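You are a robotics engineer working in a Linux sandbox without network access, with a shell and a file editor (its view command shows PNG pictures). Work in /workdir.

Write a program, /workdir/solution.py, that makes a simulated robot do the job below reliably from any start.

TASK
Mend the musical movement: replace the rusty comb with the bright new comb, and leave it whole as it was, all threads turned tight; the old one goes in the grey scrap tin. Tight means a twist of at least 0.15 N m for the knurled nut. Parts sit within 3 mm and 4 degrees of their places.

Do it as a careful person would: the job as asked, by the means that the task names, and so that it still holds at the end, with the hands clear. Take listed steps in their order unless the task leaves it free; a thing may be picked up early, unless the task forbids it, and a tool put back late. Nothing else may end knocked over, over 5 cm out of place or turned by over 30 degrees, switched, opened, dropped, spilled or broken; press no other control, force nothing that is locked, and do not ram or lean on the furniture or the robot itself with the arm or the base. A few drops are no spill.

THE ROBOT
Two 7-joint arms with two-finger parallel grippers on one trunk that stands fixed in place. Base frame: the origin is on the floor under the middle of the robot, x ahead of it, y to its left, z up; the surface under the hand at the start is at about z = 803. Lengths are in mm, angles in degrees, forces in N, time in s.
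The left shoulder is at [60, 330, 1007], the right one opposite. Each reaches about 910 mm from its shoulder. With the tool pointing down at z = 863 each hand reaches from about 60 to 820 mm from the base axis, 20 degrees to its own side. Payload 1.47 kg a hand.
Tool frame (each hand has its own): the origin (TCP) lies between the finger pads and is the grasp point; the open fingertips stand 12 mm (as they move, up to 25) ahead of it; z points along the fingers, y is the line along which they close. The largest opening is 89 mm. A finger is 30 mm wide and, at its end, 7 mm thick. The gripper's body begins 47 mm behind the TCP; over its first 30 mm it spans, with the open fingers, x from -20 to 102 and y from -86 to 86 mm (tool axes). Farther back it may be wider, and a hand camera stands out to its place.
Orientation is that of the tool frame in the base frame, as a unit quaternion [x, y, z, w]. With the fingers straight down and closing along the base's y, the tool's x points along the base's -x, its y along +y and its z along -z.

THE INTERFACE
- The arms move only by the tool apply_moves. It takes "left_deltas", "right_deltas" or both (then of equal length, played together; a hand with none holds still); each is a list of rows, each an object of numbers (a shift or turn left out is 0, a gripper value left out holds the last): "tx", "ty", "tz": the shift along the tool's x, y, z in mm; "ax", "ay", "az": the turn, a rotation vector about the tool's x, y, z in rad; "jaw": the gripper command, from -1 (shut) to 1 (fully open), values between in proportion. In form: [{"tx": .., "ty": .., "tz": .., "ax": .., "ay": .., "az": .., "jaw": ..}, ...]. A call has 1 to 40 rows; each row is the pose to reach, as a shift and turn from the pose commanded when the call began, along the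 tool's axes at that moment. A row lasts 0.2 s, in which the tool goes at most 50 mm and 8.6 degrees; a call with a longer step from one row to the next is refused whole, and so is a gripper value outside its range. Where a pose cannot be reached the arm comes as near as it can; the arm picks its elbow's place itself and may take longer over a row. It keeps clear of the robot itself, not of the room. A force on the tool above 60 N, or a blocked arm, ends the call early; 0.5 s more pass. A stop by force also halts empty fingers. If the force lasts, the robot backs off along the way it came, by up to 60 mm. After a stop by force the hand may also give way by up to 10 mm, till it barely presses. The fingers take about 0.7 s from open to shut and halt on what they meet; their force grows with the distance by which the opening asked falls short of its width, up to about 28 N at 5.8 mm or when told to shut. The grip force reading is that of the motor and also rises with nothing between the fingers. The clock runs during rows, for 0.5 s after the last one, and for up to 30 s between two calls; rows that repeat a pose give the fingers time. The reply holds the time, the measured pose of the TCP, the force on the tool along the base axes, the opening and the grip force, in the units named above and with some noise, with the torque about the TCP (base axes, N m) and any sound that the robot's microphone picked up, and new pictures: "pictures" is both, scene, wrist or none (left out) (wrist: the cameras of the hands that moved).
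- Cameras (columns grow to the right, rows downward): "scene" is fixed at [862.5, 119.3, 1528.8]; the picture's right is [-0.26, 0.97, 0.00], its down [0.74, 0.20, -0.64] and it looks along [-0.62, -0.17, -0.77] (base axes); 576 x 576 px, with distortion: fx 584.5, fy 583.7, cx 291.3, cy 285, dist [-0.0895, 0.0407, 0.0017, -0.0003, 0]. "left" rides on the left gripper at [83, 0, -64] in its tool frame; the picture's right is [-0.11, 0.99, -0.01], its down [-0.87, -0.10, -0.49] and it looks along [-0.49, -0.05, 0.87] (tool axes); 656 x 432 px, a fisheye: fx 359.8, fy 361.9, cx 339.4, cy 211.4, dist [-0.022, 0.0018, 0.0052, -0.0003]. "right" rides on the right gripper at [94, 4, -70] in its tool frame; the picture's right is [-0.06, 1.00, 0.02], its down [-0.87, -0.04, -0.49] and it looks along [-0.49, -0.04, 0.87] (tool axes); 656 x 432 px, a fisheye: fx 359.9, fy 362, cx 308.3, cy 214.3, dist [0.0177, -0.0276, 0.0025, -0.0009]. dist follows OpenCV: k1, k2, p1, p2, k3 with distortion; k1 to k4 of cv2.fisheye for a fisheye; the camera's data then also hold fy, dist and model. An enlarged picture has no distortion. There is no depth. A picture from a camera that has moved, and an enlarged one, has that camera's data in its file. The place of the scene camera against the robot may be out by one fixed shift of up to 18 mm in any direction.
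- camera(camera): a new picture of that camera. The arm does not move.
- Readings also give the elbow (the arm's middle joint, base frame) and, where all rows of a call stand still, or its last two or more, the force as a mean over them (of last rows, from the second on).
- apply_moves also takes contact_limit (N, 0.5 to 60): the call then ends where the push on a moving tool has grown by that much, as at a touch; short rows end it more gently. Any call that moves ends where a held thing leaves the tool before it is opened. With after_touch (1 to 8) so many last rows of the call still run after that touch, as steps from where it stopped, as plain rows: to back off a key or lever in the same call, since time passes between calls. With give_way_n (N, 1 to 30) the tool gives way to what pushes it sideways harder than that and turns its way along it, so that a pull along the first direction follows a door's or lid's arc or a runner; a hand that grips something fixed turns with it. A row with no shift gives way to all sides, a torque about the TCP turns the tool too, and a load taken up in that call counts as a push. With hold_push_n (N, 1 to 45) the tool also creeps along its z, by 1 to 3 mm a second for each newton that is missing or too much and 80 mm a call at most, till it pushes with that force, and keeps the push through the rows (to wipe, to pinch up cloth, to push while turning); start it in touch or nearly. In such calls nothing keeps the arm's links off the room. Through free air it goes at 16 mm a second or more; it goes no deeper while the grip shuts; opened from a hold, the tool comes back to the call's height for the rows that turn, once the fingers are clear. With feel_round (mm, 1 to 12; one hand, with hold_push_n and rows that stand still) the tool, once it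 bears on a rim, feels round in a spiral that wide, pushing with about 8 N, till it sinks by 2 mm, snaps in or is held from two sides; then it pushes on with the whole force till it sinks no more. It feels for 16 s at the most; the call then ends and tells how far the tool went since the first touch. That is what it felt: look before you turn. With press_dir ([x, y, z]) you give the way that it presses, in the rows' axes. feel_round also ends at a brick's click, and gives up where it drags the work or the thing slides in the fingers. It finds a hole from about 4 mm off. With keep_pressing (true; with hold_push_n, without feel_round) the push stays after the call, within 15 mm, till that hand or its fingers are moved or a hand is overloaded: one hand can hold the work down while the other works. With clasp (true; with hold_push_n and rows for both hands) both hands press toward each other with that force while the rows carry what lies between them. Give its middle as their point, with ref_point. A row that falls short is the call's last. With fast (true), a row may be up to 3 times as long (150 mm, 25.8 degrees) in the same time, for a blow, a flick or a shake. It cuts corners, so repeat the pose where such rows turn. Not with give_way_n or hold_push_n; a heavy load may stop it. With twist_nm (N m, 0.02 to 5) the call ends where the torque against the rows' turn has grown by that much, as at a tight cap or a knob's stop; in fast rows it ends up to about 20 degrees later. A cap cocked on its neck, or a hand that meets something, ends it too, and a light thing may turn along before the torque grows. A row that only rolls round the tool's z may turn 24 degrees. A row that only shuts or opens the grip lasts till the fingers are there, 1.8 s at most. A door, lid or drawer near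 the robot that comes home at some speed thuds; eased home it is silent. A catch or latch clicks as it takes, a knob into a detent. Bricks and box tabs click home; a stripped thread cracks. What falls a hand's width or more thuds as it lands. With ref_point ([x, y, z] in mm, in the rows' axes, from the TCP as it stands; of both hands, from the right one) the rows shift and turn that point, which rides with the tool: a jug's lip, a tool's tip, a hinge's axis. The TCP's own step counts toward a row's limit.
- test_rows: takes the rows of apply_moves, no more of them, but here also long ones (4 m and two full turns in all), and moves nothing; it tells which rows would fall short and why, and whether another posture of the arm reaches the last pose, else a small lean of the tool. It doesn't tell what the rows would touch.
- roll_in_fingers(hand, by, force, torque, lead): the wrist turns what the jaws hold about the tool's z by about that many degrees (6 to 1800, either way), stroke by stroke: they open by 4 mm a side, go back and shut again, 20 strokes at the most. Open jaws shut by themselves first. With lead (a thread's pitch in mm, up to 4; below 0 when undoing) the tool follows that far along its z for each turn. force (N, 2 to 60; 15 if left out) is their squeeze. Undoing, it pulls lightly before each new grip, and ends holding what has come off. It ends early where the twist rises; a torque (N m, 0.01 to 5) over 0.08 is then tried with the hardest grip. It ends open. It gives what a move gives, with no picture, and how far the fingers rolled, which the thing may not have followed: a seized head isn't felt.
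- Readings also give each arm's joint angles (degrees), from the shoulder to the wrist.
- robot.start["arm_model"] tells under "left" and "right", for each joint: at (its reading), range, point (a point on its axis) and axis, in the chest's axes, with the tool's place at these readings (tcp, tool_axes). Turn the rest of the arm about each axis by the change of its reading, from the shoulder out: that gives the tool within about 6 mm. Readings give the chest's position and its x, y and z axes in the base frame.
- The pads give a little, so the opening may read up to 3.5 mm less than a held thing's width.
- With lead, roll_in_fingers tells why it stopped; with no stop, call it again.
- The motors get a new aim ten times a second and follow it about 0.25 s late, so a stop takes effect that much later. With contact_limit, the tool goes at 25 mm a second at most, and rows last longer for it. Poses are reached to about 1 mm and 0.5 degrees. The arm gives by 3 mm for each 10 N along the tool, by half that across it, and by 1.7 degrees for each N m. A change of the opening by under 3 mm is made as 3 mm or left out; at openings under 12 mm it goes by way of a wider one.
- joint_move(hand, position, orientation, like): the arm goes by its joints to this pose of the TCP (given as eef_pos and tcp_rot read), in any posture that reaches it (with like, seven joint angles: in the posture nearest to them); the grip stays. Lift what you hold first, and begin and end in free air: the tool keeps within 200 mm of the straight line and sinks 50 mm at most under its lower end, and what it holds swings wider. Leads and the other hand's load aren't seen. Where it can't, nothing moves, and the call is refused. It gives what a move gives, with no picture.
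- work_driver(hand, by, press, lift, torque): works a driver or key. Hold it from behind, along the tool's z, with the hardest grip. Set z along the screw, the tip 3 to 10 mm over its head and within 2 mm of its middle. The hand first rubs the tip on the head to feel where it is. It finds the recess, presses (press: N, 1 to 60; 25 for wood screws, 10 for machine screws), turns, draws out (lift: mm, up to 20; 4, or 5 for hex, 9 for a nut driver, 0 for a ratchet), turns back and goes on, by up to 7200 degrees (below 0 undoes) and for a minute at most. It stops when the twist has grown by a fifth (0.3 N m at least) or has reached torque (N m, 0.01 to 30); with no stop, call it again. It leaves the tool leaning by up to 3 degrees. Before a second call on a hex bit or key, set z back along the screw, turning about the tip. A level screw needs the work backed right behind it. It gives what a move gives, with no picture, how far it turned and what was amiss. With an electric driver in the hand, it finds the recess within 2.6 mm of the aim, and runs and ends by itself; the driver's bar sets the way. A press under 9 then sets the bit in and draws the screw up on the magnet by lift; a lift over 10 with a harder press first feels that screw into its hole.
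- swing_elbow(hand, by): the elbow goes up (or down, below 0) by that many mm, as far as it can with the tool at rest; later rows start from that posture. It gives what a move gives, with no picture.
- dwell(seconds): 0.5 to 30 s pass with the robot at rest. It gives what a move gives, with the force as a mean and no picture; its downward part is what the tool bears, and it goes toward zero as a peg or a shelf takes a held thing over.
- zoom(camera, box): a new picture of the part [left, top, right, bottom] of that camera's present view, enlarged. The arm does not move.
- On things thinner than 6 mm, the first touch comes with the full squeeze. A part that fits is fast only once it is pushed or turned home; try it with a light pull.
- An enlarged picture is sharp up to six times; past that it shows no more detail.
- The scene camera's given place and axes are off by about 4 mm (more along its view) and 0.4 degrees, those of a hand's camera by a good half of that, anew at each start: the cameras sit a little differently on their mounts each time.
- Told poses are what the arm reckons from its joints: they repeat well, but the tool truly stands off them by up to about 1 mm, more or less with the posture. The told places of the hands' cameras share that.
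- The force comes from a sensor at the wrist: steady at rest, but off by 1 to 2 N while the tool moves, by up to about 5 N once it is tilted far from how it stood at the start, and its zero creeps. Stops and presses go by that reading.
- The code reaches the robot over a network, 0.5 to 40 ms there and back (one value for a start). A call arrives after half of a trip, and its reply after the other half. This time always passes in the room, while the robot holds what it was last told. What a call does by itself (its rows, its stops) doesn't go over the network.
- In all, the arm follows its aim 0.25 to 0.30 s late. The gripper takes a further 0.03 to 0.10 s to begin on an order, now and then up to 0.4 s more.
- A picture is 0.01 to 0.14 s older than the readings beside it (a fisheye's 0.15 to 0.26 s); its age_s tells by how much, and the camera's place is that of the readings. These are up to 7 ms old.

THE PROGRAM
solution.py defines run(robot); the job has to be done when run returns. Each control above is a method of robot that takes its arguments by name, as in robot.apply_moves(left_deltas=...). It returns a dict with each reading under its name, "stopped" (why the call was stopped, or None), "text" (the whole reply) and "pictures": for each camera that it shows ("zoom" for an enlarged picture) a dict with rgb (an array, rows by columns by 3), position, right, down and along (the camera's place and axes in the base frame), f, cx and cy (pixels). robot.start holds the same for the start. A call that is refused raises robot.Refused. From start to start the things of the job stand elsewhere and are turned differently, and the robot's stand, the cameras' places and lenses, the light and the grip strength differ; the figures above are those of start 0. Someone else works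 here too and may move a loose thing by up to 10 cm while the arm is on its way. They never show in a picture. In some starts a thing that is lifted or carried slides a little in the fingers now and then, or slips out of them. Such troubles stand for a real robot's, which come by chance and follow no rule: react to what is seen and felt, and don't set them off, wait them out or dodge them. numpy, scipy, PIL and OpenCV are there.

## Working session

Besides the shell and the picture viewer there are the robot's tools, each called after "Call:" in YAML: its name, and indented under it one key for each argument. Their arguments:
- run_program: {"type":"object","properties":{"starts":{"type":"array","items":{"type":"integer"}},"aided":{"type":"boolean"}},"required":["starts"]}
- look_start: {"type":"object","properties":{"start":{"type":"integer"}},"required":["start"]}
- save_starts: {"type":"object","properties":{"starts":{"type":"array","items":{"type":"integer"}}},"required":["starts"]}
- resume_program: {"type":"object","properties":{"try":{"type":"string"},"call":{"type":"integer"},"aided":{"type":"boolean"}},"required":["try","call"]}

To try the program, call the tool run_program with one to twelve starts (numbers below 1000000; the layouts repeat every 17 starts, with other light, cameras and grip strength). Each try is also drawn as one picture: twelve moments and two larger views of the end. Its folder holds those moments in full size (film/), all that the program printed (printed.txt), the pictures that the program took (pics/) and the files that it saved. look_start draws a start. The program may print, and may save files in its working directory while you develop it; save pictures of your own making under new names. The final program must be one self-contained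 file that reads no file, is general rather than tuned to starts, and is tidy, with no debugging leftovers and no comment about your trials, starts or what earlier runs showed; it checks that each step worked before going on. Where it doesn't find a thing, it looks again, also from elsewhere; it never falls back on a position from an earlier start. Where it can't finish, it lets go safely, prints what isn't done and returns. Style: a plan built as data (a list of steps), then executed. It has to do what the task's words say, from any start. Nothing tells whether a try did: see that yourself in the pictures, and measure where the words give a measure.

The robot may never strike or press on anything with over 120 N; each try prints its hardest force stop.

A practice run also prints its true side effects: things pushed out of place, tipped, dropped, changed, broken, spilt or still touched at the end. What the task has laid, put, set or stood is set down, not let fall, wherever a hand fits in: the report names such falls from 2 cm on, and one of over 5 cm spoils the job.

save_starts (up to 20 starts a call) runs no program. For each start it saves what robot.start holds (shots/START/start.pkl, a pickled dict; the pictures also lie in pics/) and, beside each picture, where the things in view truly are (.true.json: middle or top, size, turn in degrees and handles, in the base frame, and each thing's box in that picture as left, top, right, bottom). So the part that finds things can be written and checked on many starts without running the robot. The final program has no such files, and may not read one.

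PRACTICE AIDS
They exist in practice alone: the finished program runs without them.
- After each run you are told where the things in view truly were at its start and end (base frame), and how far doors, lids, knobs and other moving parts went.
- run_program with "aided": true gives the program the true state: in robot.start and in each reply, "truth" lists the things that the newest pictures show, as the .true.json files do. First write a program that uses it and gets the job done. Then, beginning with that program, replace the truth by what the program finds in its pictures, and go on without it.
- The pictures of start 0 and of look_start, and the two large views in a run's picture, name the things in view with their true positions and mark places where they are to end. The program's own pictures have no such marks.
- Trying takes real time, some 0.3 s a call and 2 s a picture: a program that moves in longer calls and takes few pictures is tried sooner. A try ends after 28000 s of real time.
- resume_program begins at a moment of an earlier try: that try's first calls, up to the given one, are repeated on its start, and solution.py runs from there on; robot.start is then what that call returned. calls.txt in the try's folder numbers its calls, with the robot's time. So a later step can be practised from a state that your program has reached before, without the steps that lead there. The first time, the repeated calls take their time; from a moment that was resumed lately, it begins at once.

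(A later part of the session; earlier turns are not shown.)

```bash
cd /workdir/dev; cat head.py parts/10_geometry.py parts/30_camera.py parts/35_arm.py
```

```text
from dataclasses import dataclass, replace
from functools import lru_cache

import cv2
import numpy as np
from scipy import ndimage
from scipy.spatial.transform import Rotation

# ---------------------------------------------------------------- geometry

UP = np.array([0.0, 0.0, 1.0])


class Trouble(Exception):
    """A step did not work out."""


def first(entry):
    return entry[0]


def wrap(angle):
    return (angle + 180.0) % 360.0 - 180.0


def heading(v):
    return np.degrees(np.arctan2(v[1], v[0]))


def unit(v):
    return v / np.maximum(np.linalg.norm(v, axis=-1, keepdims=True), 1e-9)


def turn(axis, degrees):
    return Rotation.from_euler(axis, degrees, degrees=True).as_matrix()


def grid(*axes):
    """All combinations of the given values, one to a row."""
    return np.stack(np.meshgrid(*axes, indexing="ij"), -1).reshape(-1, len(axes)).astype(float)


class Pose:
    """A frame given by its origin p and its axes R."""

    def __init__(self, p=(0, 0, 0), R=None):
        self.p = np.array(p, float)
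        self.R = np.eye(3) if R is None else np.array(R, float)

    def __matmul__(self, other):
        return Pose(self.p + self.R @ other.p, self.R @ other.R)

    def __call__(self, points):
        return np.asarray(points, float) @ self.R.T + self.p

    def inverse(self):
        return Pose(-self.R.T @ self.p, self.R.T)

    def shifted(self, by):
        return Pose(self.p + by, self.R)

    def at_height(self, z):
        return Pose([self.p[0], self.p[1], z], self.R)

    def angle_to(self, other):
        return np.degrees(Rotation.from_matrix(self.R.T @ other.R).magnitude())

    def distance_to(self, other):
        return np.linalg.norm(self.p - other.p)

    def spin(self):
        """A tool's orientation as a yaw while pointing down, followed by a tilt about a level axis."""
        axis = np.cross(-UP, self.R[:, 2])
        tilt = unit(axis) * np.arcsin(min(1.0, np.linalg.norm(axis)))
        return heading(Rotation.from_rotvec(-tilt).apply(self.R[:, 0])), np.degrees(tilt[:2])

    @property
    def yaw(self):
        return heading(self.R[:, 0])

    @property
    def tilt(self):
        """The angle between the z axis and the vertical, whichever way up."""
        return np.degrees(np.arccos(min(1.0, abs(self.R[2, 2]))))


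def nudge(values):
    """A small shift and turn, the turn as a rotation vector in degrees."""
    return Pose(values[:3], Rotation.from_rotvec(values[3:6], degrees=True).as_matrix())


def level(p, yaw):
    return Pose(p, turn("z", yaw))


def downward(p, yaw, lean=0.0):
    """A tool pose with the camera toward yaw and the fingers leaning that way."""
    return Pose(p, turn("z", yaw) @ turn("x", 180) @ turn("y", lean))


def segment(a, b, pitch=3.0):
    """Short pieces of edge from a to b."""
    a, b = np.array(a, float), np.array(b, float)
    count = max(1, round(np.linalg.norm(b - a) / pitch))
    middles = a + (b - a) * (np.arange(count)[:, None] + 0.5) / count
    return np.stack([middles - 0.25 * unit(b - a), middles + 0.25 * unit(b - a)], 1)


def rectangle(x0, x1, y0, y1, z, pitch=3.0, corner=0.0):
    return np.concatenate([segment([x0 + corner, y, z], [x1 - corner, y, z], pitch) for y in (y0, y1)]
                          + [segment([x, y0 + corner, z], [x, y1 - corner, z], pitch * 0.6) for x in (x0, x1)])


def uprights(x, y, height, pitch=3.0):
    return np.concatenate([segment([*corner, 0], [*corner, height], pitch) for corner in grid([-x, x], [-y, y])])


def circle(x, y, z, radius, count):
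    angles = np.arange(count)[:, None] * 2 * np.pi / count + np.array([-0.25, 0.25]) / radius
    return np.stack([x + radius * np.cos(angles), y + radius * np.sin(angles), z + 0 * angles], -1)


def box(x0, x1, y0, y1, z0, z1):
    return np.sort([[x0, y0, z0], [x1, y1, z1]], 0).astype(float)


def lattice(limits, pitch):
    """Points that fill a box."""
    return grid(*(np.linspace(a, b, int(np.ceil((b - a) / pitch)) + 1) for a, b in limits.T))


# A solid is a frame with a box in it.

def gap_to(points, solids):
    """How far points lie outside the nearest solid; below zero within one."""
    gap = np.full(len(points), np.inf)
    for frame, limits in solids:
        beyond = np.abs(frame.inverse()(points) - limits.mean(0)) - np.ptp(limits, axis=0) / 2
        gap = np.minimum(gap, np.maximum.reduce(list(beyond.T)))
    return gap


def in_sight(eye, points, solids):
    """Which points are not hidden from the eye by solids."""
    seen = np.ones(np.shape(points)[:-1], bool)
    for frame, limits in solids:
        origin = frame.inverse()(eye)
        ray = frame.inverse()(points) - origin + 1e-9
        a, b = (limits[0] - origin) / ray, (limits[1] - origin) / ray
        enters, leaves = np.minimum(a, b).max(-1), np.maximum(a, b).min(-1)
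        seen &= ~((enters < leaves) & (enters > 0) & ((1 - enters) * np.linalg.norm(ray, axis=-1) > 2.5))
    return seen


# ----------------------------------------------------------------- pictures

class View:
    """A picture with the place and the lens of its camera."""

    def __init__(self, picture, shift=(0, 0, 0), hand=()):
        self.picture, self.rgb, self.hand = picture, picture["rgb"], list(hand)
        axes = np.transpose([picture[k] for k in ("right", "down", "along")])
        self.pose = Pose(np.add(picture["position"], shift), Rotation.from_matrix(axes).as_matrix())
        self.size = np.array(self.rgb.shape[1::-1])
        self.shade = cv2.GaussianBlur(self.rgb.astype(np.float32), (0, 0), 0.8) / float(np.median(self.rgb) + 5)

    def project(self, points):
        """The pixels of these points, and which of them lie in the picture."""
        lens = self.picture
        local = self.pose.inverse()(points)
        flat = local[..., :2] / np.maximum(local[..., 2:], 1e-3)
        r = np.linalg.norm(flat, axis=-1, keepdims=True) + 1e-9
        inside, k = local[..., 2] > 5, lens.get("dist")
        if lens.get("model") == "fisheye":
            t = np.arctan(r)
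            flat = flat * t / r * np.polyval([*k[3::-1], 1], t * t)
            inside &= t[..., 0] < 1.0
        elif k is not None:
            x, y, s = flat[..., :1], flat[..., 1:], r * r
            skew = np.concatenate([2 * k[2] * x * y + k[3] * (s + 2 * x * x),
                                   2 * k[3] * x * y + k[2] * (s + 2 * y * y)], -1)
            flat = flat * np.polyval([k[4], k[1], k[0], 1], s) + skew
            inside &= r[..., 0] < 1.0
        pixels = flat * [lens["f"], lens.get("fy", lens["f"])] + [lens["cx"], lens["cy"]]
        return np.clip(pixels, -1e4, 1e4), inside & np.all((pixels >= 2) & (pixels <= self.size - 3), -1)

    def sees(self, points, solids=()):
        """Which points lie in the picture, hidden neither by the hand nor by these boxes."""
        return self.project(points)[1] & in_sight(self.pose.p, points, [*self.hand, *solids])

    def pixel_size(self, point):
        return np.linalg.norm(point - self.pose.p) / self.picture["f"]

    def colours(self, points, blur=0.0):
        """The colours at a table of points, as shares of the picture's brightness."""
        image = cv2.GaussianBlur(self.shade, (0, 0), blur) if blur > 0.5 else self.shade
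        pixels = self.project(points)[0].astype(np.float32)
        return cv2.remap(image, pixels, None, cv2.INTER_LINEAR, borderMode=cv2.BORDER_REPLICATE)

    def edges_near(self, edges, reach):
        """For each piece of edge: the spot of the picture's edge beside it, its normal and its clearness."""
        ends = self.project(edges)[0]
        normal = unit(ends[:, 1] - ends[:, 0])[:, ::-1] * [1, -1]
        steps = np.arange(-np.ceil(reach) - 1.5, np.ceil(reach) + 1.6, 0.5)
        profile = 0
        for share in (-0.7, 0, 0.7):
            middle = ends.mean(1) + share * (ends[:, 1] - ends[:, 0])
            probes = (middle[:, None] + steps[:, None] * normal[:, None]).astype(np.float32)
            profile = profile + cv2.remap(self.shade, probes, None, cv2.INTER_CUBIC,
                                          borderMode=cv2.BORDER_REPLICATE) / 3
        slope = np.linalg.norm((profile[:, 2:] - profile[:, :-2]) / (profile.mean(1, keepdims=True) + 0.25), axis=-1)
        before, here, after, steps = slope[:, :-2], slope[:, 1:-1], slope[:, 2:], steps[2:-2]
        peaks = here * ((here >= before) & (here > after))
        best = np.arange(len(edges)), np.argmax(np.sqrt(peaks) * np.exp(-0.5 * (steps / reach) ** 2), 1)
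        fine = 0.25 * (after[best] - before[best]) / np.maximum(2 * here[best] - before[best] - after[best], 1e-6)
        spots = ends.mean(1) + (steps[best[1]] + np.clip(fine, -0.5, 0.5))[:, None] * normal
        return spots, normal, peaks[best] ** 2 / (peaks[best] ** 2 + 0.05 ** 2)


def fit_edges(sights, spread, reaches, solids=lambda values: ()):
    """Finds the values with which a model's edges lie on those of the pictures.

    sights(values) lists views with their edges, solids(values) what may hide them; spread tells
    how far from zero each value may well be. Gives the values and the share of edges that fit.
    """
    spread = np.array(spread, float)
    values = np.zeros(len(spread))
    for reach in reaches:
        targets = []
        for index, (view, edges) in enumerate(sights(values * spread)):
            seen = view.sees(edges.mean(1), solids(values * spread))
            if seen.sum() >= 0.2 * len(edges):
                size = view.pixel_size(edges.mean((0, 1)))
                targets.append((index, seen, max(0.7, 0.25 / size),
                                *view.edges_near(edges[seen], max(reach / size, 2 * reach, 1.5))))
        if not targets:
            return values * spread, 0.0

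        def misses(trial):
            now = sights(trial * spread)
            return np.concatenate([np.sum((now[i][0].project(now[i][1][seen].mean(1))[0] - spots) * normal, 1) / slack
                                   for i, seen, slack, spots, normal, _ in targets])

        clear, miss = np.concatenate([t[-1] for t in targets]), misses(values)
        slopes = np.transpose([(misses(values + 0.02 * d) - miss) / 0.02 for d in np.eye(len(values))])
        change = np.zeros(len(values))
        for width in (6, 3, 2, 1, 1):
            weighted = slopes.T * clear / (1 + ((miss + slopes @ change) / (1.5 * width)) ** 2) ** 2
            change = -np.linalg.solve(weighted @ slopes + 4 * np.eye(len(values)), weighted @ miss + 4 * values)
        values = values + change
    return values * spread, float(np.mean(clear * np.exp(-0.25 * misses(values) ** 2)))


def match_edges(view, edges, guess, radius, yaws, cell, count=1):
    """The best shifts and turns, in the plane of the guess, for edges that lie in level layers."""
    steps = int(radius / cell) + 1
    margin = int(np.linalg.norm(edges[..., :2], axis=-1).max() / cell) + 2
    axis = np.arange(-steps - margin, steps + margin + 1) * cell
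    heights, layer_of = np.unique(edges[:, 0, 2].round(2), return_inverse=True)
    ways, layers = np.arange(16) * 2 * np.pi / 16, []
    for z in heights:
        points = guess(grid(axis, axis, [z])).reshape(len(axis), len(axis), 3)
        flat = np.log(view.colours(points, 0.5 * cell / view.pixel_size(guess.p)) + 0.25)
        gx, gy = (cv2.Sobel(flat, -1, *order) / 8 for order in ((0, 1), (1, 0)))
        weight = (view.sees(points) / ((gx * gx + gy * gy).sum(-1) + 0.06 ** 2)).astype(np.float32)
        c, s = (cv2.GaussianBlur(g.sum(-1) * weight, (0, 0), 0.7) for g in (gy * gy - gx * gx, -2 * gx * gy))
        layers.append([c * float(np.cos(way)) + s * float(np.sin(way)) for way in ways])
    side = 2 * steps + 1
    best, best_yaw = np.full((side, side), -np.inf), np.zeros((side, side))
    for yaw in yaws:
        turned = edges @ turn("z", yaw).T
        cells = np.round(turned.mean(1)[:, :2] / cell).astype(int) + margin
        bins = np.round(heading((turned[:, 1] - turned[:, 0]).T) / 180 * len(ways)).astype(int) % len(ways)
        total = np.zeros((side, side), np.float32)
        for (i, j), layer, way in zip(cells, layer_of, bins):
            total += layers[layer][way][i:i + side, j:j + side]
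        best_yaw[total > best] = yaw
        best = np.maximum(best, total)
    tops = sorted(np.argwhere(best == ndimage.maximum_filter(best, 5)).tolist(), key=lambda ij: -best[tuple(ij)])
    return [(best[i, j] / len(edges), guess @ level([(i - steps) * cell, (j - steps) * cell, 0], best_yaw[i, j]))
            for i, j in tops[:count]]


def edge_space(views, points, cell, directions):
    """For each direction: how clearly the views show an edge that runs that way through each point."""
    middle, ways, answers = points.mean(0), np.arange(12) * np.pi / 6, []
    for view in views:
        shrink = min(1.0, 5 * view.pixel_size(middle) / cell)
        image = cv2.resize(np.log(view.shade + 0.25), None, fx=shrink, fy=shrink, interpolation=cv2.INTER_AREA)
        gx, gy = (cv2.Sobel(image, -1, *order) / 8 for order in ((1, 0), (0, 1)))
        c, s, size = (cv2.GaussianBlur(g.sum(-1), (0, 0), 1.0) for g in (gy * gy - gx * gx, -2 * gx * gy, gx * gx + gy * gy))
        u, v = np.clip((view.project(points)[0] + 0.5) * shrink, 0, np.subtract(c.shape[::-1], 1)).astype(int).T
        seen = view.sees(points[::4]).repeat(4)[:len(points)]
        maps = [np.maximum(0, (c * np.cos(way) + s * np.sin(way)) / (size + 0.04 ** 2)) ** 2 for way in ways]
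        maps = [np.where(seen, 100 * cv2.dilate(m, np.ones((7, 7)))[v, u], 20).astype(np.uint8) for m in maps]
        slants = heading((view.project(middle + directions)[0] - view.project(middle)[0]).T)
        answers.append([maps[round(slant / 15) % 12] for slant in slants])
    return [np.mean(layers, 0).astype(np.int16) for layers in zip(*answers)]


def match_in_space(views, templates, middle, radius, height, cell, solids):
    """For each template, a list of edges: its best score and where it has it, in a space that stands on the middle."""
    margin = max(np.linalg.norm(edges, axis=-1).max() for edges in templates[::7]) + 2 * cell
    across = np.arange(-radius - margin / 2, radius + margin / 2, cell)
    points = middle + grid(np.arange(-margin, height + margin, 1.5 * cell), across, across)[:, ::-1]
    directions = unit(np.array([[np.cos(a), np.sin(a), np.tan(b)] for a, b in np.radians(
        np.concatenate([grid(range(0, 180, 15), [0, 25, -25]), grid(range(0, 360, 30), [55]), [[0, 89]]]))]))
    free = (points[:, 2] > middle[2] - cell) & (gap_to(points, solids) > 0.3 * cell)
    space = [layer * free for layer in edge_space(views, points, cell, directions)]
    low, high = np.searchsorted(points[:, 2], [middle[2], middle[2] + height])
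    found = []
    for edges in templates:
        shifts = np.round(edges.mean(1) / [cell, cell, 1.5 * cell]).astype(int) @ len(across) ** np.arange(3)
        total = np.zeros(high - low, np.int16)
        for shift, way in zip(shifts, np.abs((edges[:, 1] - edges[:, 0]) @ directions.T).argmax(1)):
            total += space[way][low + shift:high + shift]
        found.append((total.max() / len(edges) / 100, points[low + total.argmax()]))
    return found


# --------------------------------------------------------------------- arms

FULL_OPENING = 89.0
WRIST_BEHIND, WRIST_ASIDE = 247.0, 76.0     # from the TCP to the middle of the wrist
UPPER_ARM, FOREARM, FOREARM_KINK = 298.0, 351.0, 13.0
EASY_STRETCH, FULL_STRETCH = 630.0, 640.0   # from the shoulder to the middle of the wrist
FULL_ROLL = 160.0
READY_JOINTS = [30, 20, 0, 90, 0, 70, 0]    # elbow up, all joints far from their limits
WIDEST_ZOOM = 216                           # pixels to each side
ROW_KEYS = ("tx", "ty", "tz", "ax", "ay", "az")
FINGER_EDGES = np.concatenate([edge * [1, side, 1] for side in (-1, 1) for edge in (
    segment([14.6, 52.6, 9.6], [14.6, 52.6, -2.4], 0.7), segment([14.6, 47.5, 11.2], [14.6, 50.5, 11.2], 0.5),
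    segment([9.6, 44.4, 10.3], [-10.4, 44.4, 10.3], 1), segment([-14.0, 44.4, 5.6], [-14.0, 44.4, -14.4], 1.5))])


def hand_boxes(opening):
    """The room that fingers, camera and wrist take, in the tool frame."""
    pad, tip = opening / 2, tips_ahead(opening)
    return [box(-x, x, side * (pad + inner), side * (pad + outer), back, tip - front) for side in (-1, 1)
            for x, inner, outer, back, front in ((15, 0, 8, tip - 38, 0), (10, 0, 15, tip - 45, 15),
                                                 (16, -3, 26, -60, 36), (18, -8, 42, -77, 52))
            ] + [box(-22, 24, -60, 60, -80, -44), box(-62, 45, -64, 64, -250, -77), box(58, 118, -32, 32, -130, -44)]


@lru_cache(maxsize=64)
def hand_points(opening, pitch=13, back=-135):
    points = np.concatenate([lattice(limits, pitch) for limits in hand_boxes(opening) if limits[1, 2] > back])
    return points[points[:, 2] > back]


def tips_ahead(opening):
    """How far the fingertips stand ahead of the TCP."""
    return np.interp(opening, [0, 15, 22, 32, 50, 70, 89], [24.5, 25.0, 25.0, 24.5, 22.4, 18.3, 12.0])


class Arm:
    """One arm with its camera, moved by poses in the base frame."""

    def __init__(self, robot, side):
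        self.robot, self.side = robot, side
        self.shoulder = np.add(robot.start["chest position"], robot.start["arm_model"][side]["point"][0])
        self.outward = np.sign(self.shoulder[1])
        self.note(robot.start)
        self.aim, self.grip, self.held, self.resting = self.pose, None, None, False
        self.lens = View(robot.start["pictures"][side])
        self.lens.pose = self.pose.inverse() @ self.lens.pose
        self.lens_error, self.idle_twist = np.zeros(3), 0.0

    def note(self, reply):
        self.reply = reply
        self.pose = Pose(self.reading("eef_pos"), Rotation.from_quat(self.reading("tcp_rot")).as_matrix())
        self.opening = self.reading("opening")

    def reading(self, name):
        return self.reply[f"{self.side}_{name}"]

    def bearing(self, p):
        return heading(np.subtract(p[:2], self.shoulder[:2]))

    def stretch(self, pose):
        """The least distance from shoulder to wrist that this tool pose needs."""
        axis = pose.R[:, 2]
        to_wrist = pose.p - WRIST_BEHIND * axis - self.shoulder
        return np.hypot(to_wrist @ axis, np.linalg.norm(np.cross(to_wrist, axis), axis=-1) - WRIST_ASIDE)

    def bend(self, pose):
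        """Roughly the angle between forearm and tool, with the elbow up; a straight wrist cannot steer."""
        to_wrist, stretch = pose.p - WRIST_BEHIND * pose.R[:, 2] - self.shoulder, self.stretch(pose)
        at_wrist = np.arccos(np.clip((stretch ** 2 + FOREARM ** 2 - UPPER_ARM ** 2) / (2 * FOREARM * stretch), -1, 1))
        dip = at_wrist + np.radians(FOREARM_KINK) - np.arcsin(np.clip(to_wrist[..., 2] / stretch, -1, 1))
        along = np.cos(dip) * (unit(to_wrist * [1, 1, 0]) @ pose.R[:, 2]) - np.sin(dip) * pose.R[2, 2]
        return np.degrees(np.arccos(np.clip(along, -1, 1)))

    def wrist_points(self, pose):
        """The underside of the wrist at a tool pose."""
        axis = pose.R[:, 2]
        behind = pose.p - WRIST_BEHIND * axis
        aside = unit(np.cross(axis, np.cross(self.shoulder - behind, axis)))
        return behind + WRIST_ASIDE * aside + lattice(box(-55, 55, -55, 55, -50, -50), 22)

    def tangled(self):
        """Whether the arm has wound itself toward the limits of its joints."""
        return max(np.abs(self.reading("joint angles"))[[0, 2, 4]]) > 125

    def drawn_in(self, pose, limit=EASY_STRETCH):
        """The pose, shifted level toward the shoulder until it is within reach."""
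        inward = unit((self.shoulder - pose.p) * [1, 1, 0])
        for _ in range(8):
            pose = pose.shifted(inward * max(0.0, self.stretch(pose) - limit))
        return pose

    def coordinates(self, pose):
        """Position, roll of the wrist from the middle of its range, and tilt of a tool pose."""
        yaw, tilt = pose.spin()
        return np.r_[pose.p, wrap(yaw - self.bearing(pose.p)), tilt]

    def pose_at(self, c):
        tilt = Rotation.from_rotvec([c[4], c[5], 0], degrees=True).as_matrix()
        return Pose(c[:3], tilt @ downward(c[:3], c[3] + self.bearing(c)).R)

    def roll(self, pose):
        return self.coordinates(pose)[3]

    def line(self, start, goal, step):
        """Poses, one to a row, on a way that keeps the wrist within its range."""
        a, b = self.coordinates(start), self.coordinates(goal)
        poses = [self.pose_at(a + (b - a) * t) for t in np.linspace(0, 1, 7)]
        fastest = 6 * max(u.angle_to(v) for u, v in zip(poses, poses[1:]))
        count = int(np.ceil(max(start.distance_to(goal) / step, fastest / 7.5, 1)))
        return [self.pose_at(a + (b - a) * k / count) for k in range(1, count + 1)]

    def screwing(self, degrees, pace, pitch):
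        """Poses that roll the tool, counterclockwise from above, and follow a thread."""
        angles = np.linspace(0, degrees, int(np.ceil(max(abs(degrees) / pace, 1))) + 1)[1:]
        return [self.aim @ level([0, 0, -pitch * angle / 360], -angle) for angle in angles]

    def facing(self, point, distance, roll=0, lean=30):
        """The tool pose in which the camera looks at a point; straight down, unless told otherwise."""
        tool = downward([0, 0, 0], self.bearing(point) + roll, lean)
        return tool.shifted(point - tool(self.lens.pose.p + turn("y", -30) @ UP * distance))

    def play(self, poses, opening=None, **options):
        """Runs through the poses; tells why the move was stopped, or None."""
        for begin in range(0, len(poses), 40):
            chunk, rows, turned = poses[begin:begin + 40], [], np.zeros(3)
            for pose in chunk:
                step = self.aim.inverse() @ pose
                short = Rotation.from_matrix(step.R).as_rotvec()
                turned = short - 2 * np.pi * unit(short) if np.linalg.norm(short - turned) > np.pi else short
                rows.append(dict(zip(ROW_KEYS, np.round(np.r_[step.p, turned], 5).tolist())))
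            if opening is not None:
                rows[0]["jaw"] = float(np.clip(2 * opening / FULL_OPENING - 1, -1, 1))
            self.note(self.robot.apply_moves(**{f"{self.side}_deltas": rows}, **options))
            stopped, goal = self.reply["stopped"], chunk[-1]
            if not stopped and (self.pose.distance_to(goal) > 8 or self.pose.angle_to(goal) > 4):
                stopped = "the arm fell short"
            unturned = self.aim.angle_to(goal) < 0.05 and self.pose.angle_to(goal) < 0.8
            self.aim = Pose(self.pose.p, goal.R if unturned else self.pose.R) if stopped else goal
            self.check_grip()
            if stopped:
                return stopped
        return None

    def check_grip(self):
        if self.held and self.opening < 0.4 * self.grip.width:
            thing, self.held = self.held, None
            thing.rest_at(thing.pose)
            thing.lost = True
            raise Trouble(f"the {thing.name} slipped out of the fingers")

    def follow(self, poses, **options):
        stopped = self.play(poses, **options)
        if stopped:
            raise Trouble(f"the {self.side} arm was stopped: {stopped}")

    def move(self, goal, step=35.0, **options):
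        self.follow(self.line(self.aim, goal, step) + [goal] * 2, **options)

    def unfold(self, z):
        """Swings the hand over the table, into the posture that it works in."""
        bearing = -self.outward * READY_JOINTS[0]
        goal = downward(level(self.shoulder, bearing)([540, 0, 0]), bearing).at_height(z)
        self.note(self.robot.joint_move(hand=self.side, position=goal.p.tolist(), like=READY_JOINTS,
                                        orientation=Rotation.from_matrix(goal.R).as_quat().tolist()))
        self.aim = self.pose if self.reply["stopped"] else goal
        self.check_grip()

    def feel(self, shift, limit, step=2.0):
        """Shifts the tool until it meets something; tells whether it did."""
        return self.feel_along([self.aim.shifted(shift)], limit, step)

    def feel_along(self, corners, limit, step=2.0):
        poses = [pose for a, b in zip([self.aim, *corners], corners) for pose in self.line(a, b, step)]
        return bool(self.play(poses, contact_limit=limit))

    def bear_on(self, depth, limit=3):
        """Goes down until it meets something and rests lightly on that; tells whether it did."""
        met = self.feel(-UP * depth, limit)
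        if met:
            self.follow([self.aim.shifted(-UP * 2)] * 2)
        return met

    def set_jaws(self, opening):
        self.play([self.aim], opening)

    def settle(self, goal, tolerance=0.45):
        """Trims the pose until the fingertips stand where they should."""
        if self.pose.angle_to(goal) > 0.8:
            self.aim = self.pose
            self.move(goal)
        tips = [0, 0, 20]
        for _ in range(6):
            error = goal(tips) - self.pose(tips)
            size = np.linalg.norm(error * [1, 1, 0.4])
            if size < tolerance:
                break
            self.follow([self.aim.shifted(error * (1 - 0.25 / size))] * 2)
        self.aim = Pose(goal.p, self.aim.R)

    def view_of(self, picture):
        hand = [(self.pose, limits + [[-1], [1]]) for limits in hand_boxes(self.opening)]
        return View(picture, self.pose.R @ self.lens_error, hand)

    def look(self, points=None):
        """A picture of the hand's camera, enlarged around these points."""
        if points is None:
            return self.view_of(self.robot.camera(camera=self.side)["pictures"][self.side])
        pixels, middle = (self.lens.project(self.pose.inverse()(p))[0] for p in (points, points.mean(0)))
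        middle = np.clip(middle, WIDEST_ZOOM, self.lens.size - WIDEST_ZOOM)
        low = np.clip(pixels.min(0) - 8, middle - WIDEST_ZOOM, middle + WIDEST_ZOOM - 110)
        high = np.clip(pixels.max(0) + 8, low + 110, middle + WIDEST_ZOOM)
        frame = np.r_[low, high].round().astype(int).tolist()
        return self.view_of(self.robot.zoom(camera=self.side, box=frame)["pictures"]["zoom"])

    def calibrate(self, views, poses):
        """Finds where the camera truly sits from where it sees the open fingers."""
        whole, trials = [View(view.picture) for view in views], []
        for guess in grid([-2, 2], [0], [-4, 0, 4]):
            shift, share = fit_edges(lambda d: [(v, pose(FINGER_EDGES - guess - d)) for v, pose in zip(whole, poses)],
                                     [3, 3, 3], (4, 2.5, 1.5, 0.8, 0.6))
            trials.append((share, guess + shift))
        share, self.lens_error = max(trials, key=first)
        if share < 0.55:
            raise Trouble(f"the {self.side} camera does not show its fingers clearly")
        return [View(view.picture, pose.R @ self.lens_error, view.hand) for view, pose in zip(views, poses)]
```

```bash
cd /workdir/dev; cat parts/40_things.py parts/50_table.py
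```

```text
# ------------------------------------------------------------------- things
# Each shape has its origin in its underside and its length along x. The parts of the
# movement share one scale, which is measured at the start.

STUD_X, STUD_Y, STUD_TOP = 26.65, -23.8, 68.0
COMB_SEAT, COMB_HEIGHT, BAR_HEIGHT, NUT_HEIGHT, COVER_SEAT = 39.0, 11.3, 7.6, 13.3, 21.8
BAR_SEAT, NUT_SEAT = COMB_SEAT + COMB_HEIGHT, COMB_SEAT + COMB_HEIGHT + BAR_HEIGHT
STEEL, BRASS, RUST = (-0.33, 1.0), (-9.0, -0.3), (-2.0, -0.1)     # ranges of log(blue / red)


@dataclass(eq=False)
class Shape:
    edges: np.ndarray       # what it is recognised by while it lies upright
    boxes: list             # the room that it takes
    paint: tuple            # points on it and the hue that they have
    period: float           # it looks the same when turned by this much
    grip: tuple = ()        # height of the fingertips, width between the pads, opening to come with
    low_edges: tuple = ()   # further edges, which help once it has tumbled
    tumbles: tuple = ()     # pitches and rolls at which it may come to lie
    holds: tuple = ()       # other ways to grip it: a middle, and the span from pad to pad
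    twins: str = ""         # it looks the same after half a turn about each of these axes
    clear: bool = False     # whether the first box can be seen through


def holes(z, radius):
    return np.concatenate([circle(x, 0, z, radius, 14) for x in (-STUD_X, STUD_X)])


def holds_along(y, z, span):
    return [((x, y, z), span) for x in (0, -16, 16, -32, 32)]


def holds_around(z, width):
    return [((0, 0, z), turn("z", yaw) @ [width, 0, 0]) for yaw in range(0, 180, 15)]


def comb_shape(hue):
    def teeth(z):
        return [segment([-39, 30.5, z], [39, 30.5, z]), *(segment([x, 16, z], [x, 29, z], 2) for x in (-40.5, 40.5))]

    def back(z):
        return [rectangle(-41.65, 41.65, -10.35, 10.35, z, 3, 1), holes(z, 3.0)]

    return Shape(np.concatenate(back(COMB_HEIGHT) + teeth(3.5)),
                 [box(-41.7, 41.7, -10.35, 10.35, 0, COMB_HEIGHT), box(-40.5, 40.5, 10, 30.5, 0, 3.5)],
                 (grid([-38, -18, -6, 6, 18, 38], [-4, 4], [COMB_HEIGHT]), hue), 360, (4.2, 20.7, 32),
                 (*back(0), *teeth(0), uprights(41.65, 10.35, COMB_HEIGHT)), grid(range(-27, 28, 9), range(0, 360, 18)),
                 (*holds_along(0, 7.5, (0, 20.7, 0)), *holds_along(10, 2.5, (0, 40.9, 0)), ((0, 0, 5.6), (83.3, 0, 0)),
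                  *holds_along(-4, 5.65, (0, 0, COMB_HEIGHT)), *holds_along(24, 1.75, (0, 0, 3.5))))


NUT = Shape(np.concatenate([circle(0, 0, NUT_HEIGHT, 11.2, 36), circle(0, 0, NUT_HEIGHT, 2.63, 18)]),
            [box(-10, 10, -10, 10, 4.3, NUT_HEIGHT), box(-5.5, 5.5, -5.5, 5.5, 0, 4.3)],
            (grid([-5, 5], [-5, 5], [NUT_HEIGHT]), BRASS), 0, (3.0, 22.5, 34),
            (circle(0, 0, 4.3, 11.2, 36), circle(0, 0, 0, 6.3, 24), circle(0, 0, 0, 2.63, 18)),
            grid([0], range(0, 181, 15)), (*holds_around(8.8, 22.5), ((0, 0, 6.65), (0, 0, NUT_HEIGHT))))
BAR = Shape(np.concatenate([rectangle(-37.9, 37.9, -7.6, 7.6, BAR_HEIGHT, 3, 1), holes(BAR_HEIGHT, 3.0)]),
            [box(-38, 38, -7.6, 7.6, 0, BAR_HEIGHT)],
            (grid([-12, 0, 12], [-3, 3], [BAR_HEIGHT]), BRASS), 180, (0.8, 15.2, 27),
            (rectangle(-37.9, 37.9, -7.6, 7.6, 0, 3, 1), holes(0, 3.0), uprights(37.9, 7.6, BAR_HEIGHT)),
            grid(range(-45, 46, 9), range(-72, 91, 18)),
            (*holds_along(0, 4, (0, 15.2, 0)), *holds_along(0, 3.8, (0, 0, BAR_HEIGHT)), ((0, 0, 4), (76, 0, 0))), "xyz")
COVER = Shape(np.concatenate([rectangle(-79.5 - w, 79.5 + w, -46.5 - w, 46.5 + w, z, 10, 4)
                              for w in (-0.7, 0.7) for z in (1.7, 60.0)] + [circle(0, 0, 75.0, 9.9, 24)]),
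              [box(-80, 80, -47, 47, 0, 61), box(-9, 9, -9, 9, 61, 76)],
              (grid([-4, 4], [-4, 4], [76]), BRASS), 180, (64.0, 18.6, 38), (uprights(80, 47, 60, 10),),
              grid(range(-35, 36, 7), range(-40, 41, 10)), holds_around(73, 18.6), "z", True)
MOVEMENT = Shape(np.concatenate([rectangle(-75.8, 75.8, -42.6, 42.6, 25.3, 4, 2),
                                 rectangle(-92.9, 92.9, -58.7, 58.7, 20.0, 8, 5)]),
                 [box(-93, 93, -59, 59, 0, 20), box(-76, 76, -43, 43, 20, 25.3), box(-38, 38, -32, -16, 25, COMB_SEAT),
                  box(-52, 52, 6, 29, 25, 54), box(-70, -52, 3, 32, 25, 57), box(60, 70, 16, 30, 25, 55),
                  *(box(x - 2, x + 2, STUD_Y - 2, STUD_Y + 2, COMB_SEAT, STUD_TOP) for x in (-STUD_X, STUD_X))],
                 (grid([-66, 66], [-34, -20, -6], [25.3]), BRASS), 360)
TIN = Shape(np.concatenate([rectangle(-66.7 + w, 66.7 - w, -48.2 + w, 48.2 - w, 21, 6, 9) for w in (0, 2.8)]),
            [box(-68, 68, -50, 50, 0, 3), *(box(-68, 68, side * 44, side * 50, 0, 21) for side in (-1, 1)),
             *(box(side * 62, side * 68, -50, 50, 0, 21) for side in (-1, 1))],
            (grid([-52, 0, 52], [-36, 36], [12]), STEEL), 180)


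class Thing:
    """A thing on the table, on its seat in the movement or in a hand."""

    def __init__(self, name, shape, seat=None):
        self.name, self.shape, self.seat_point = name, shape, seat
        self.scale, self.carrier, self.local, self.lost = np.ones(3), None, None, False

    @property
    def pose(self):
        return self.carrier.pose @ self.local if self.carrier else self.local

    @property
    def seat(self):
        return Pose(np.multiply(self.seat_point, self.scale))

    @property
    def edges(self):
        return self.shape.edges * self.scale

    @property
    def all_edges(self):
        return np.concatenate([self.shape.edges, *self.shape.low_edges]) * self.scale

    @property
    def width(self):
        return self.shape.grip[1] * self.scale[1]

    @property
    def limits(self):
        corners = np.concatenate(self.shape.boxes) * self.scale
        return np.array([corners.min(0), corners.max(0)])

    @property
    def middle(self):
        return self.pose(self.limits.mean(0))

    @property
    def finger_room(self):
        span = self.shape.grip[2] / 2 + 12
        return box(-14, 14, -span, span, 0, 10)

    def sits_true(self):
        """Whether a part on the movement is well within the limits for its place."""
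        return np.hypot(*(self.local.p - self.seat.p)[:2]) < 2.2 and abs(wrap(2 * self.local.yaw)) < 2 * 2.0

    def twin_nearest(self, pose):
        """Of the poses that look like this one, the one least turned from the last known."""
        centre = Pose(self.limits.mean(0))
        twins = [pose @ centre @ Pose(R=turn(axis, 180)) @ centre.inverse() for axis in self.shape.twins]
        return min([pose, *twins], key=self.pose.angle_to)

    def rest_at(self, pose, carrier=None):
        self.carrier, self.local = carrier, carrier.pose.inverse() @ pose if carrier else pose

    def solids(self, pose=None, opaque=False):
        return [(pose or self.pose, b * self.scale) for b in self.shape.boxes[int(opaque and self.shape.clear):]]

    def corners(self, pose=None):
        return np.concatenate([frame(grid(*b.T)) for frame, b in self.solids(pose)])

    def surroundings(self, margin):
        return self.pose(grid(*(self.limits + np.outer([-margin, margin], [1, 1, 0])).T))

    def hue(self, view, pose):
        points = pose(self.shape.paint[0] * self.scale)
        colours = view.colours(points[None])[0][view.sees(points)] + 0.02
        return np.median(np.log(colours[:, 2] / colours[:, 0])) if len(colours) else np.nan

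    def has_its_hue(self, view, pose):
        low, high = self.shape.paint[1]
        return low < self.hue(view, pose) < high


# -------------------------------------------------------------------- table

def disc(radius):
    return np.hypot(*np.ogrid[-radius:radius + 1, -radius:radius + 1]) <= radius + 0.3


def middle_value(layers):
    """The median over layers that have gaps; infinite where fewer than two tell."""
    count = np.isfinite(layers).sum(0)
    middle = np.take_along_axis(np.sort(layers, 0), count[None] // 2, 0)[0]
    return np.where(count >= 2, middle, np.inf)


def outside(points, frame, limits):
    """How far points lie outside a level box, as seen from above."""
    local = frame.inverse()(points)[..., :2]
    return np.linalg.norm(local - np.clip(local, limits[0, :2], limits[1, :2]), axis=-1)


class Table:
    """A map of the table top: where it is bare, and how tall the strange things on it may be."""

    CELL, CORNER, CELLS = 3.0, np.array([120.0, -720.0]), (330, 480)
    SLIM, BULKY = 40.0, 128.0

    def __init__(self, views, z, things):
        self.z = z
        axes = [self.CORNER[k] + self.CELL * np.arange(self.CELLS[k]) for k in (0, 1)]
        self.points = grid(*axes, [z]).reshape(*self.CELLS, 3)
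        gap = np.min([outside(self.points, *solid) for thing in things for solid in thing.solids()[:2]], 0)
        strangeness = middle_value([self.strangeness(view, (gap > 15) & (gap < 40)) for view in views])
        plain = ndimage.binary_opening(strangeness < 1, disc(2))
        labels = ndimage.label(plain)[0]
        sizes = np.bincount(labels.ravel())
        joined = plain & np.isin(labels, labels[gap < 22]) & (sizes[labels] > 150)
        self.inland = self.distance_from_rim(joined | (gap == 0))
        known = np.isfinite(strangeness) & (self.inland > 9)
        doubtful = known & ~plain & (gap > 20)
        strange = ndimage.binary_dilation(doubtful & (strangeness > 1.7), iterations=12, mask=doubtful)
        self.bare = known & ~strange & (ndimage.binary_dilation(joined, disc(4)) | (gap <= 20))
        bulky = ndimage.distance_transform_edt(strange) * self.CELL > 27
        self.heights = np.maximum(self.SLIM * strange, self.BULKY * ndimage.binary_dilation(bulky, disc(7), 2))

    def strangeness(self, view, border):
        """How unlike the bare top each cell looks in one view; 1 is the limit."""
        seen = ndimage.binary_erosion(view.sees(self.points[::3, ::3])).repeat(3, 0).repeat(3, 1)
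        if (seen & border).sum() < 300:
            return np.full(self.CELLS, np.nan)
        colours = np.log(view.colours(self.points, 1.0) + 0.1)
        colours -= np.median(colours[seen & border], 0)
        light = colours.mean(-1)
        hue = np.linalg.norm(colours - light[..., None], axis=-1)
        slope = np.linalg.norm(np.dstack([cv2.Sobel(colours, -1, *order) / 8 for order in ((0, 1), (1, 0))]), axis=-1)
        return np.where(seen, np.max([hue / 0.17, abs(light - 0.1) / 0.6, slope / 0.085], 0), np.nan)

    def distance_from_rim(self, top):
        """The table ends where its known top has a long straight border."""
        hull = cv2.approxPolyDP(cv2.convexHull(self.points[top][:, :2].astype(np.float32)), 8, True)[:, 0]
        beside, middle = ndimage.binary_dilation(top, disc(4)), self.points[top].mean(0)[:2]
        inland = np.full(self.CELLS, 1000.0)
        for a, b in zip(hull, np.roll(hull, 1, 0)):
            if np.linalg.norm(b - a) > 100 and self.at(beside, np.linspace(a, b, 40)).mean() > 0.55:
                normal = unit(b - a)[::-1] * [1, -1]
                inland = np.minimum(inland, (self.points[..., :2] - a) @ normal * np.sign((middle - a) @ normal))
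        return inland

    def at(self, layer, points):
        cells = np.clip(np.round((points[..., :2] - self.CORNER) / self.CELL), 0, np.subtract(self.CELLS, 1)).astype(int)
        return layer[cells[..., 0], cells[..., 1]]

    def relief(self, solids, margin, strangers=True):
        """The height of what stands on the table, each solid widened by the margin."""
        relief = (self.z + self.heights * strangers).astype(np.float32)
        for frame, limits in solids:
            corners = frame(grid(*(limits + np.outer([-margin, margin], [1, 1, 0])).T))
            outline = cv2.convexHull(np.round((corners[:, 1::-1] - self.CORNER[::-1]) / self.CELL).astype(np.int32))
            relief = np.maximum(relief, cv2.fillConvexPoly(np.zeros_like(relief), outline, corners[:, 2].max()))
        return relief

    def clearance(self, relief, points):
        return np.min(points[:, 2] - self.at(relief, points))

    def shun(self, point):
        self.bare &= np.linalg.norm((self.points - point)[..., :2], axis=-1) > 30
```

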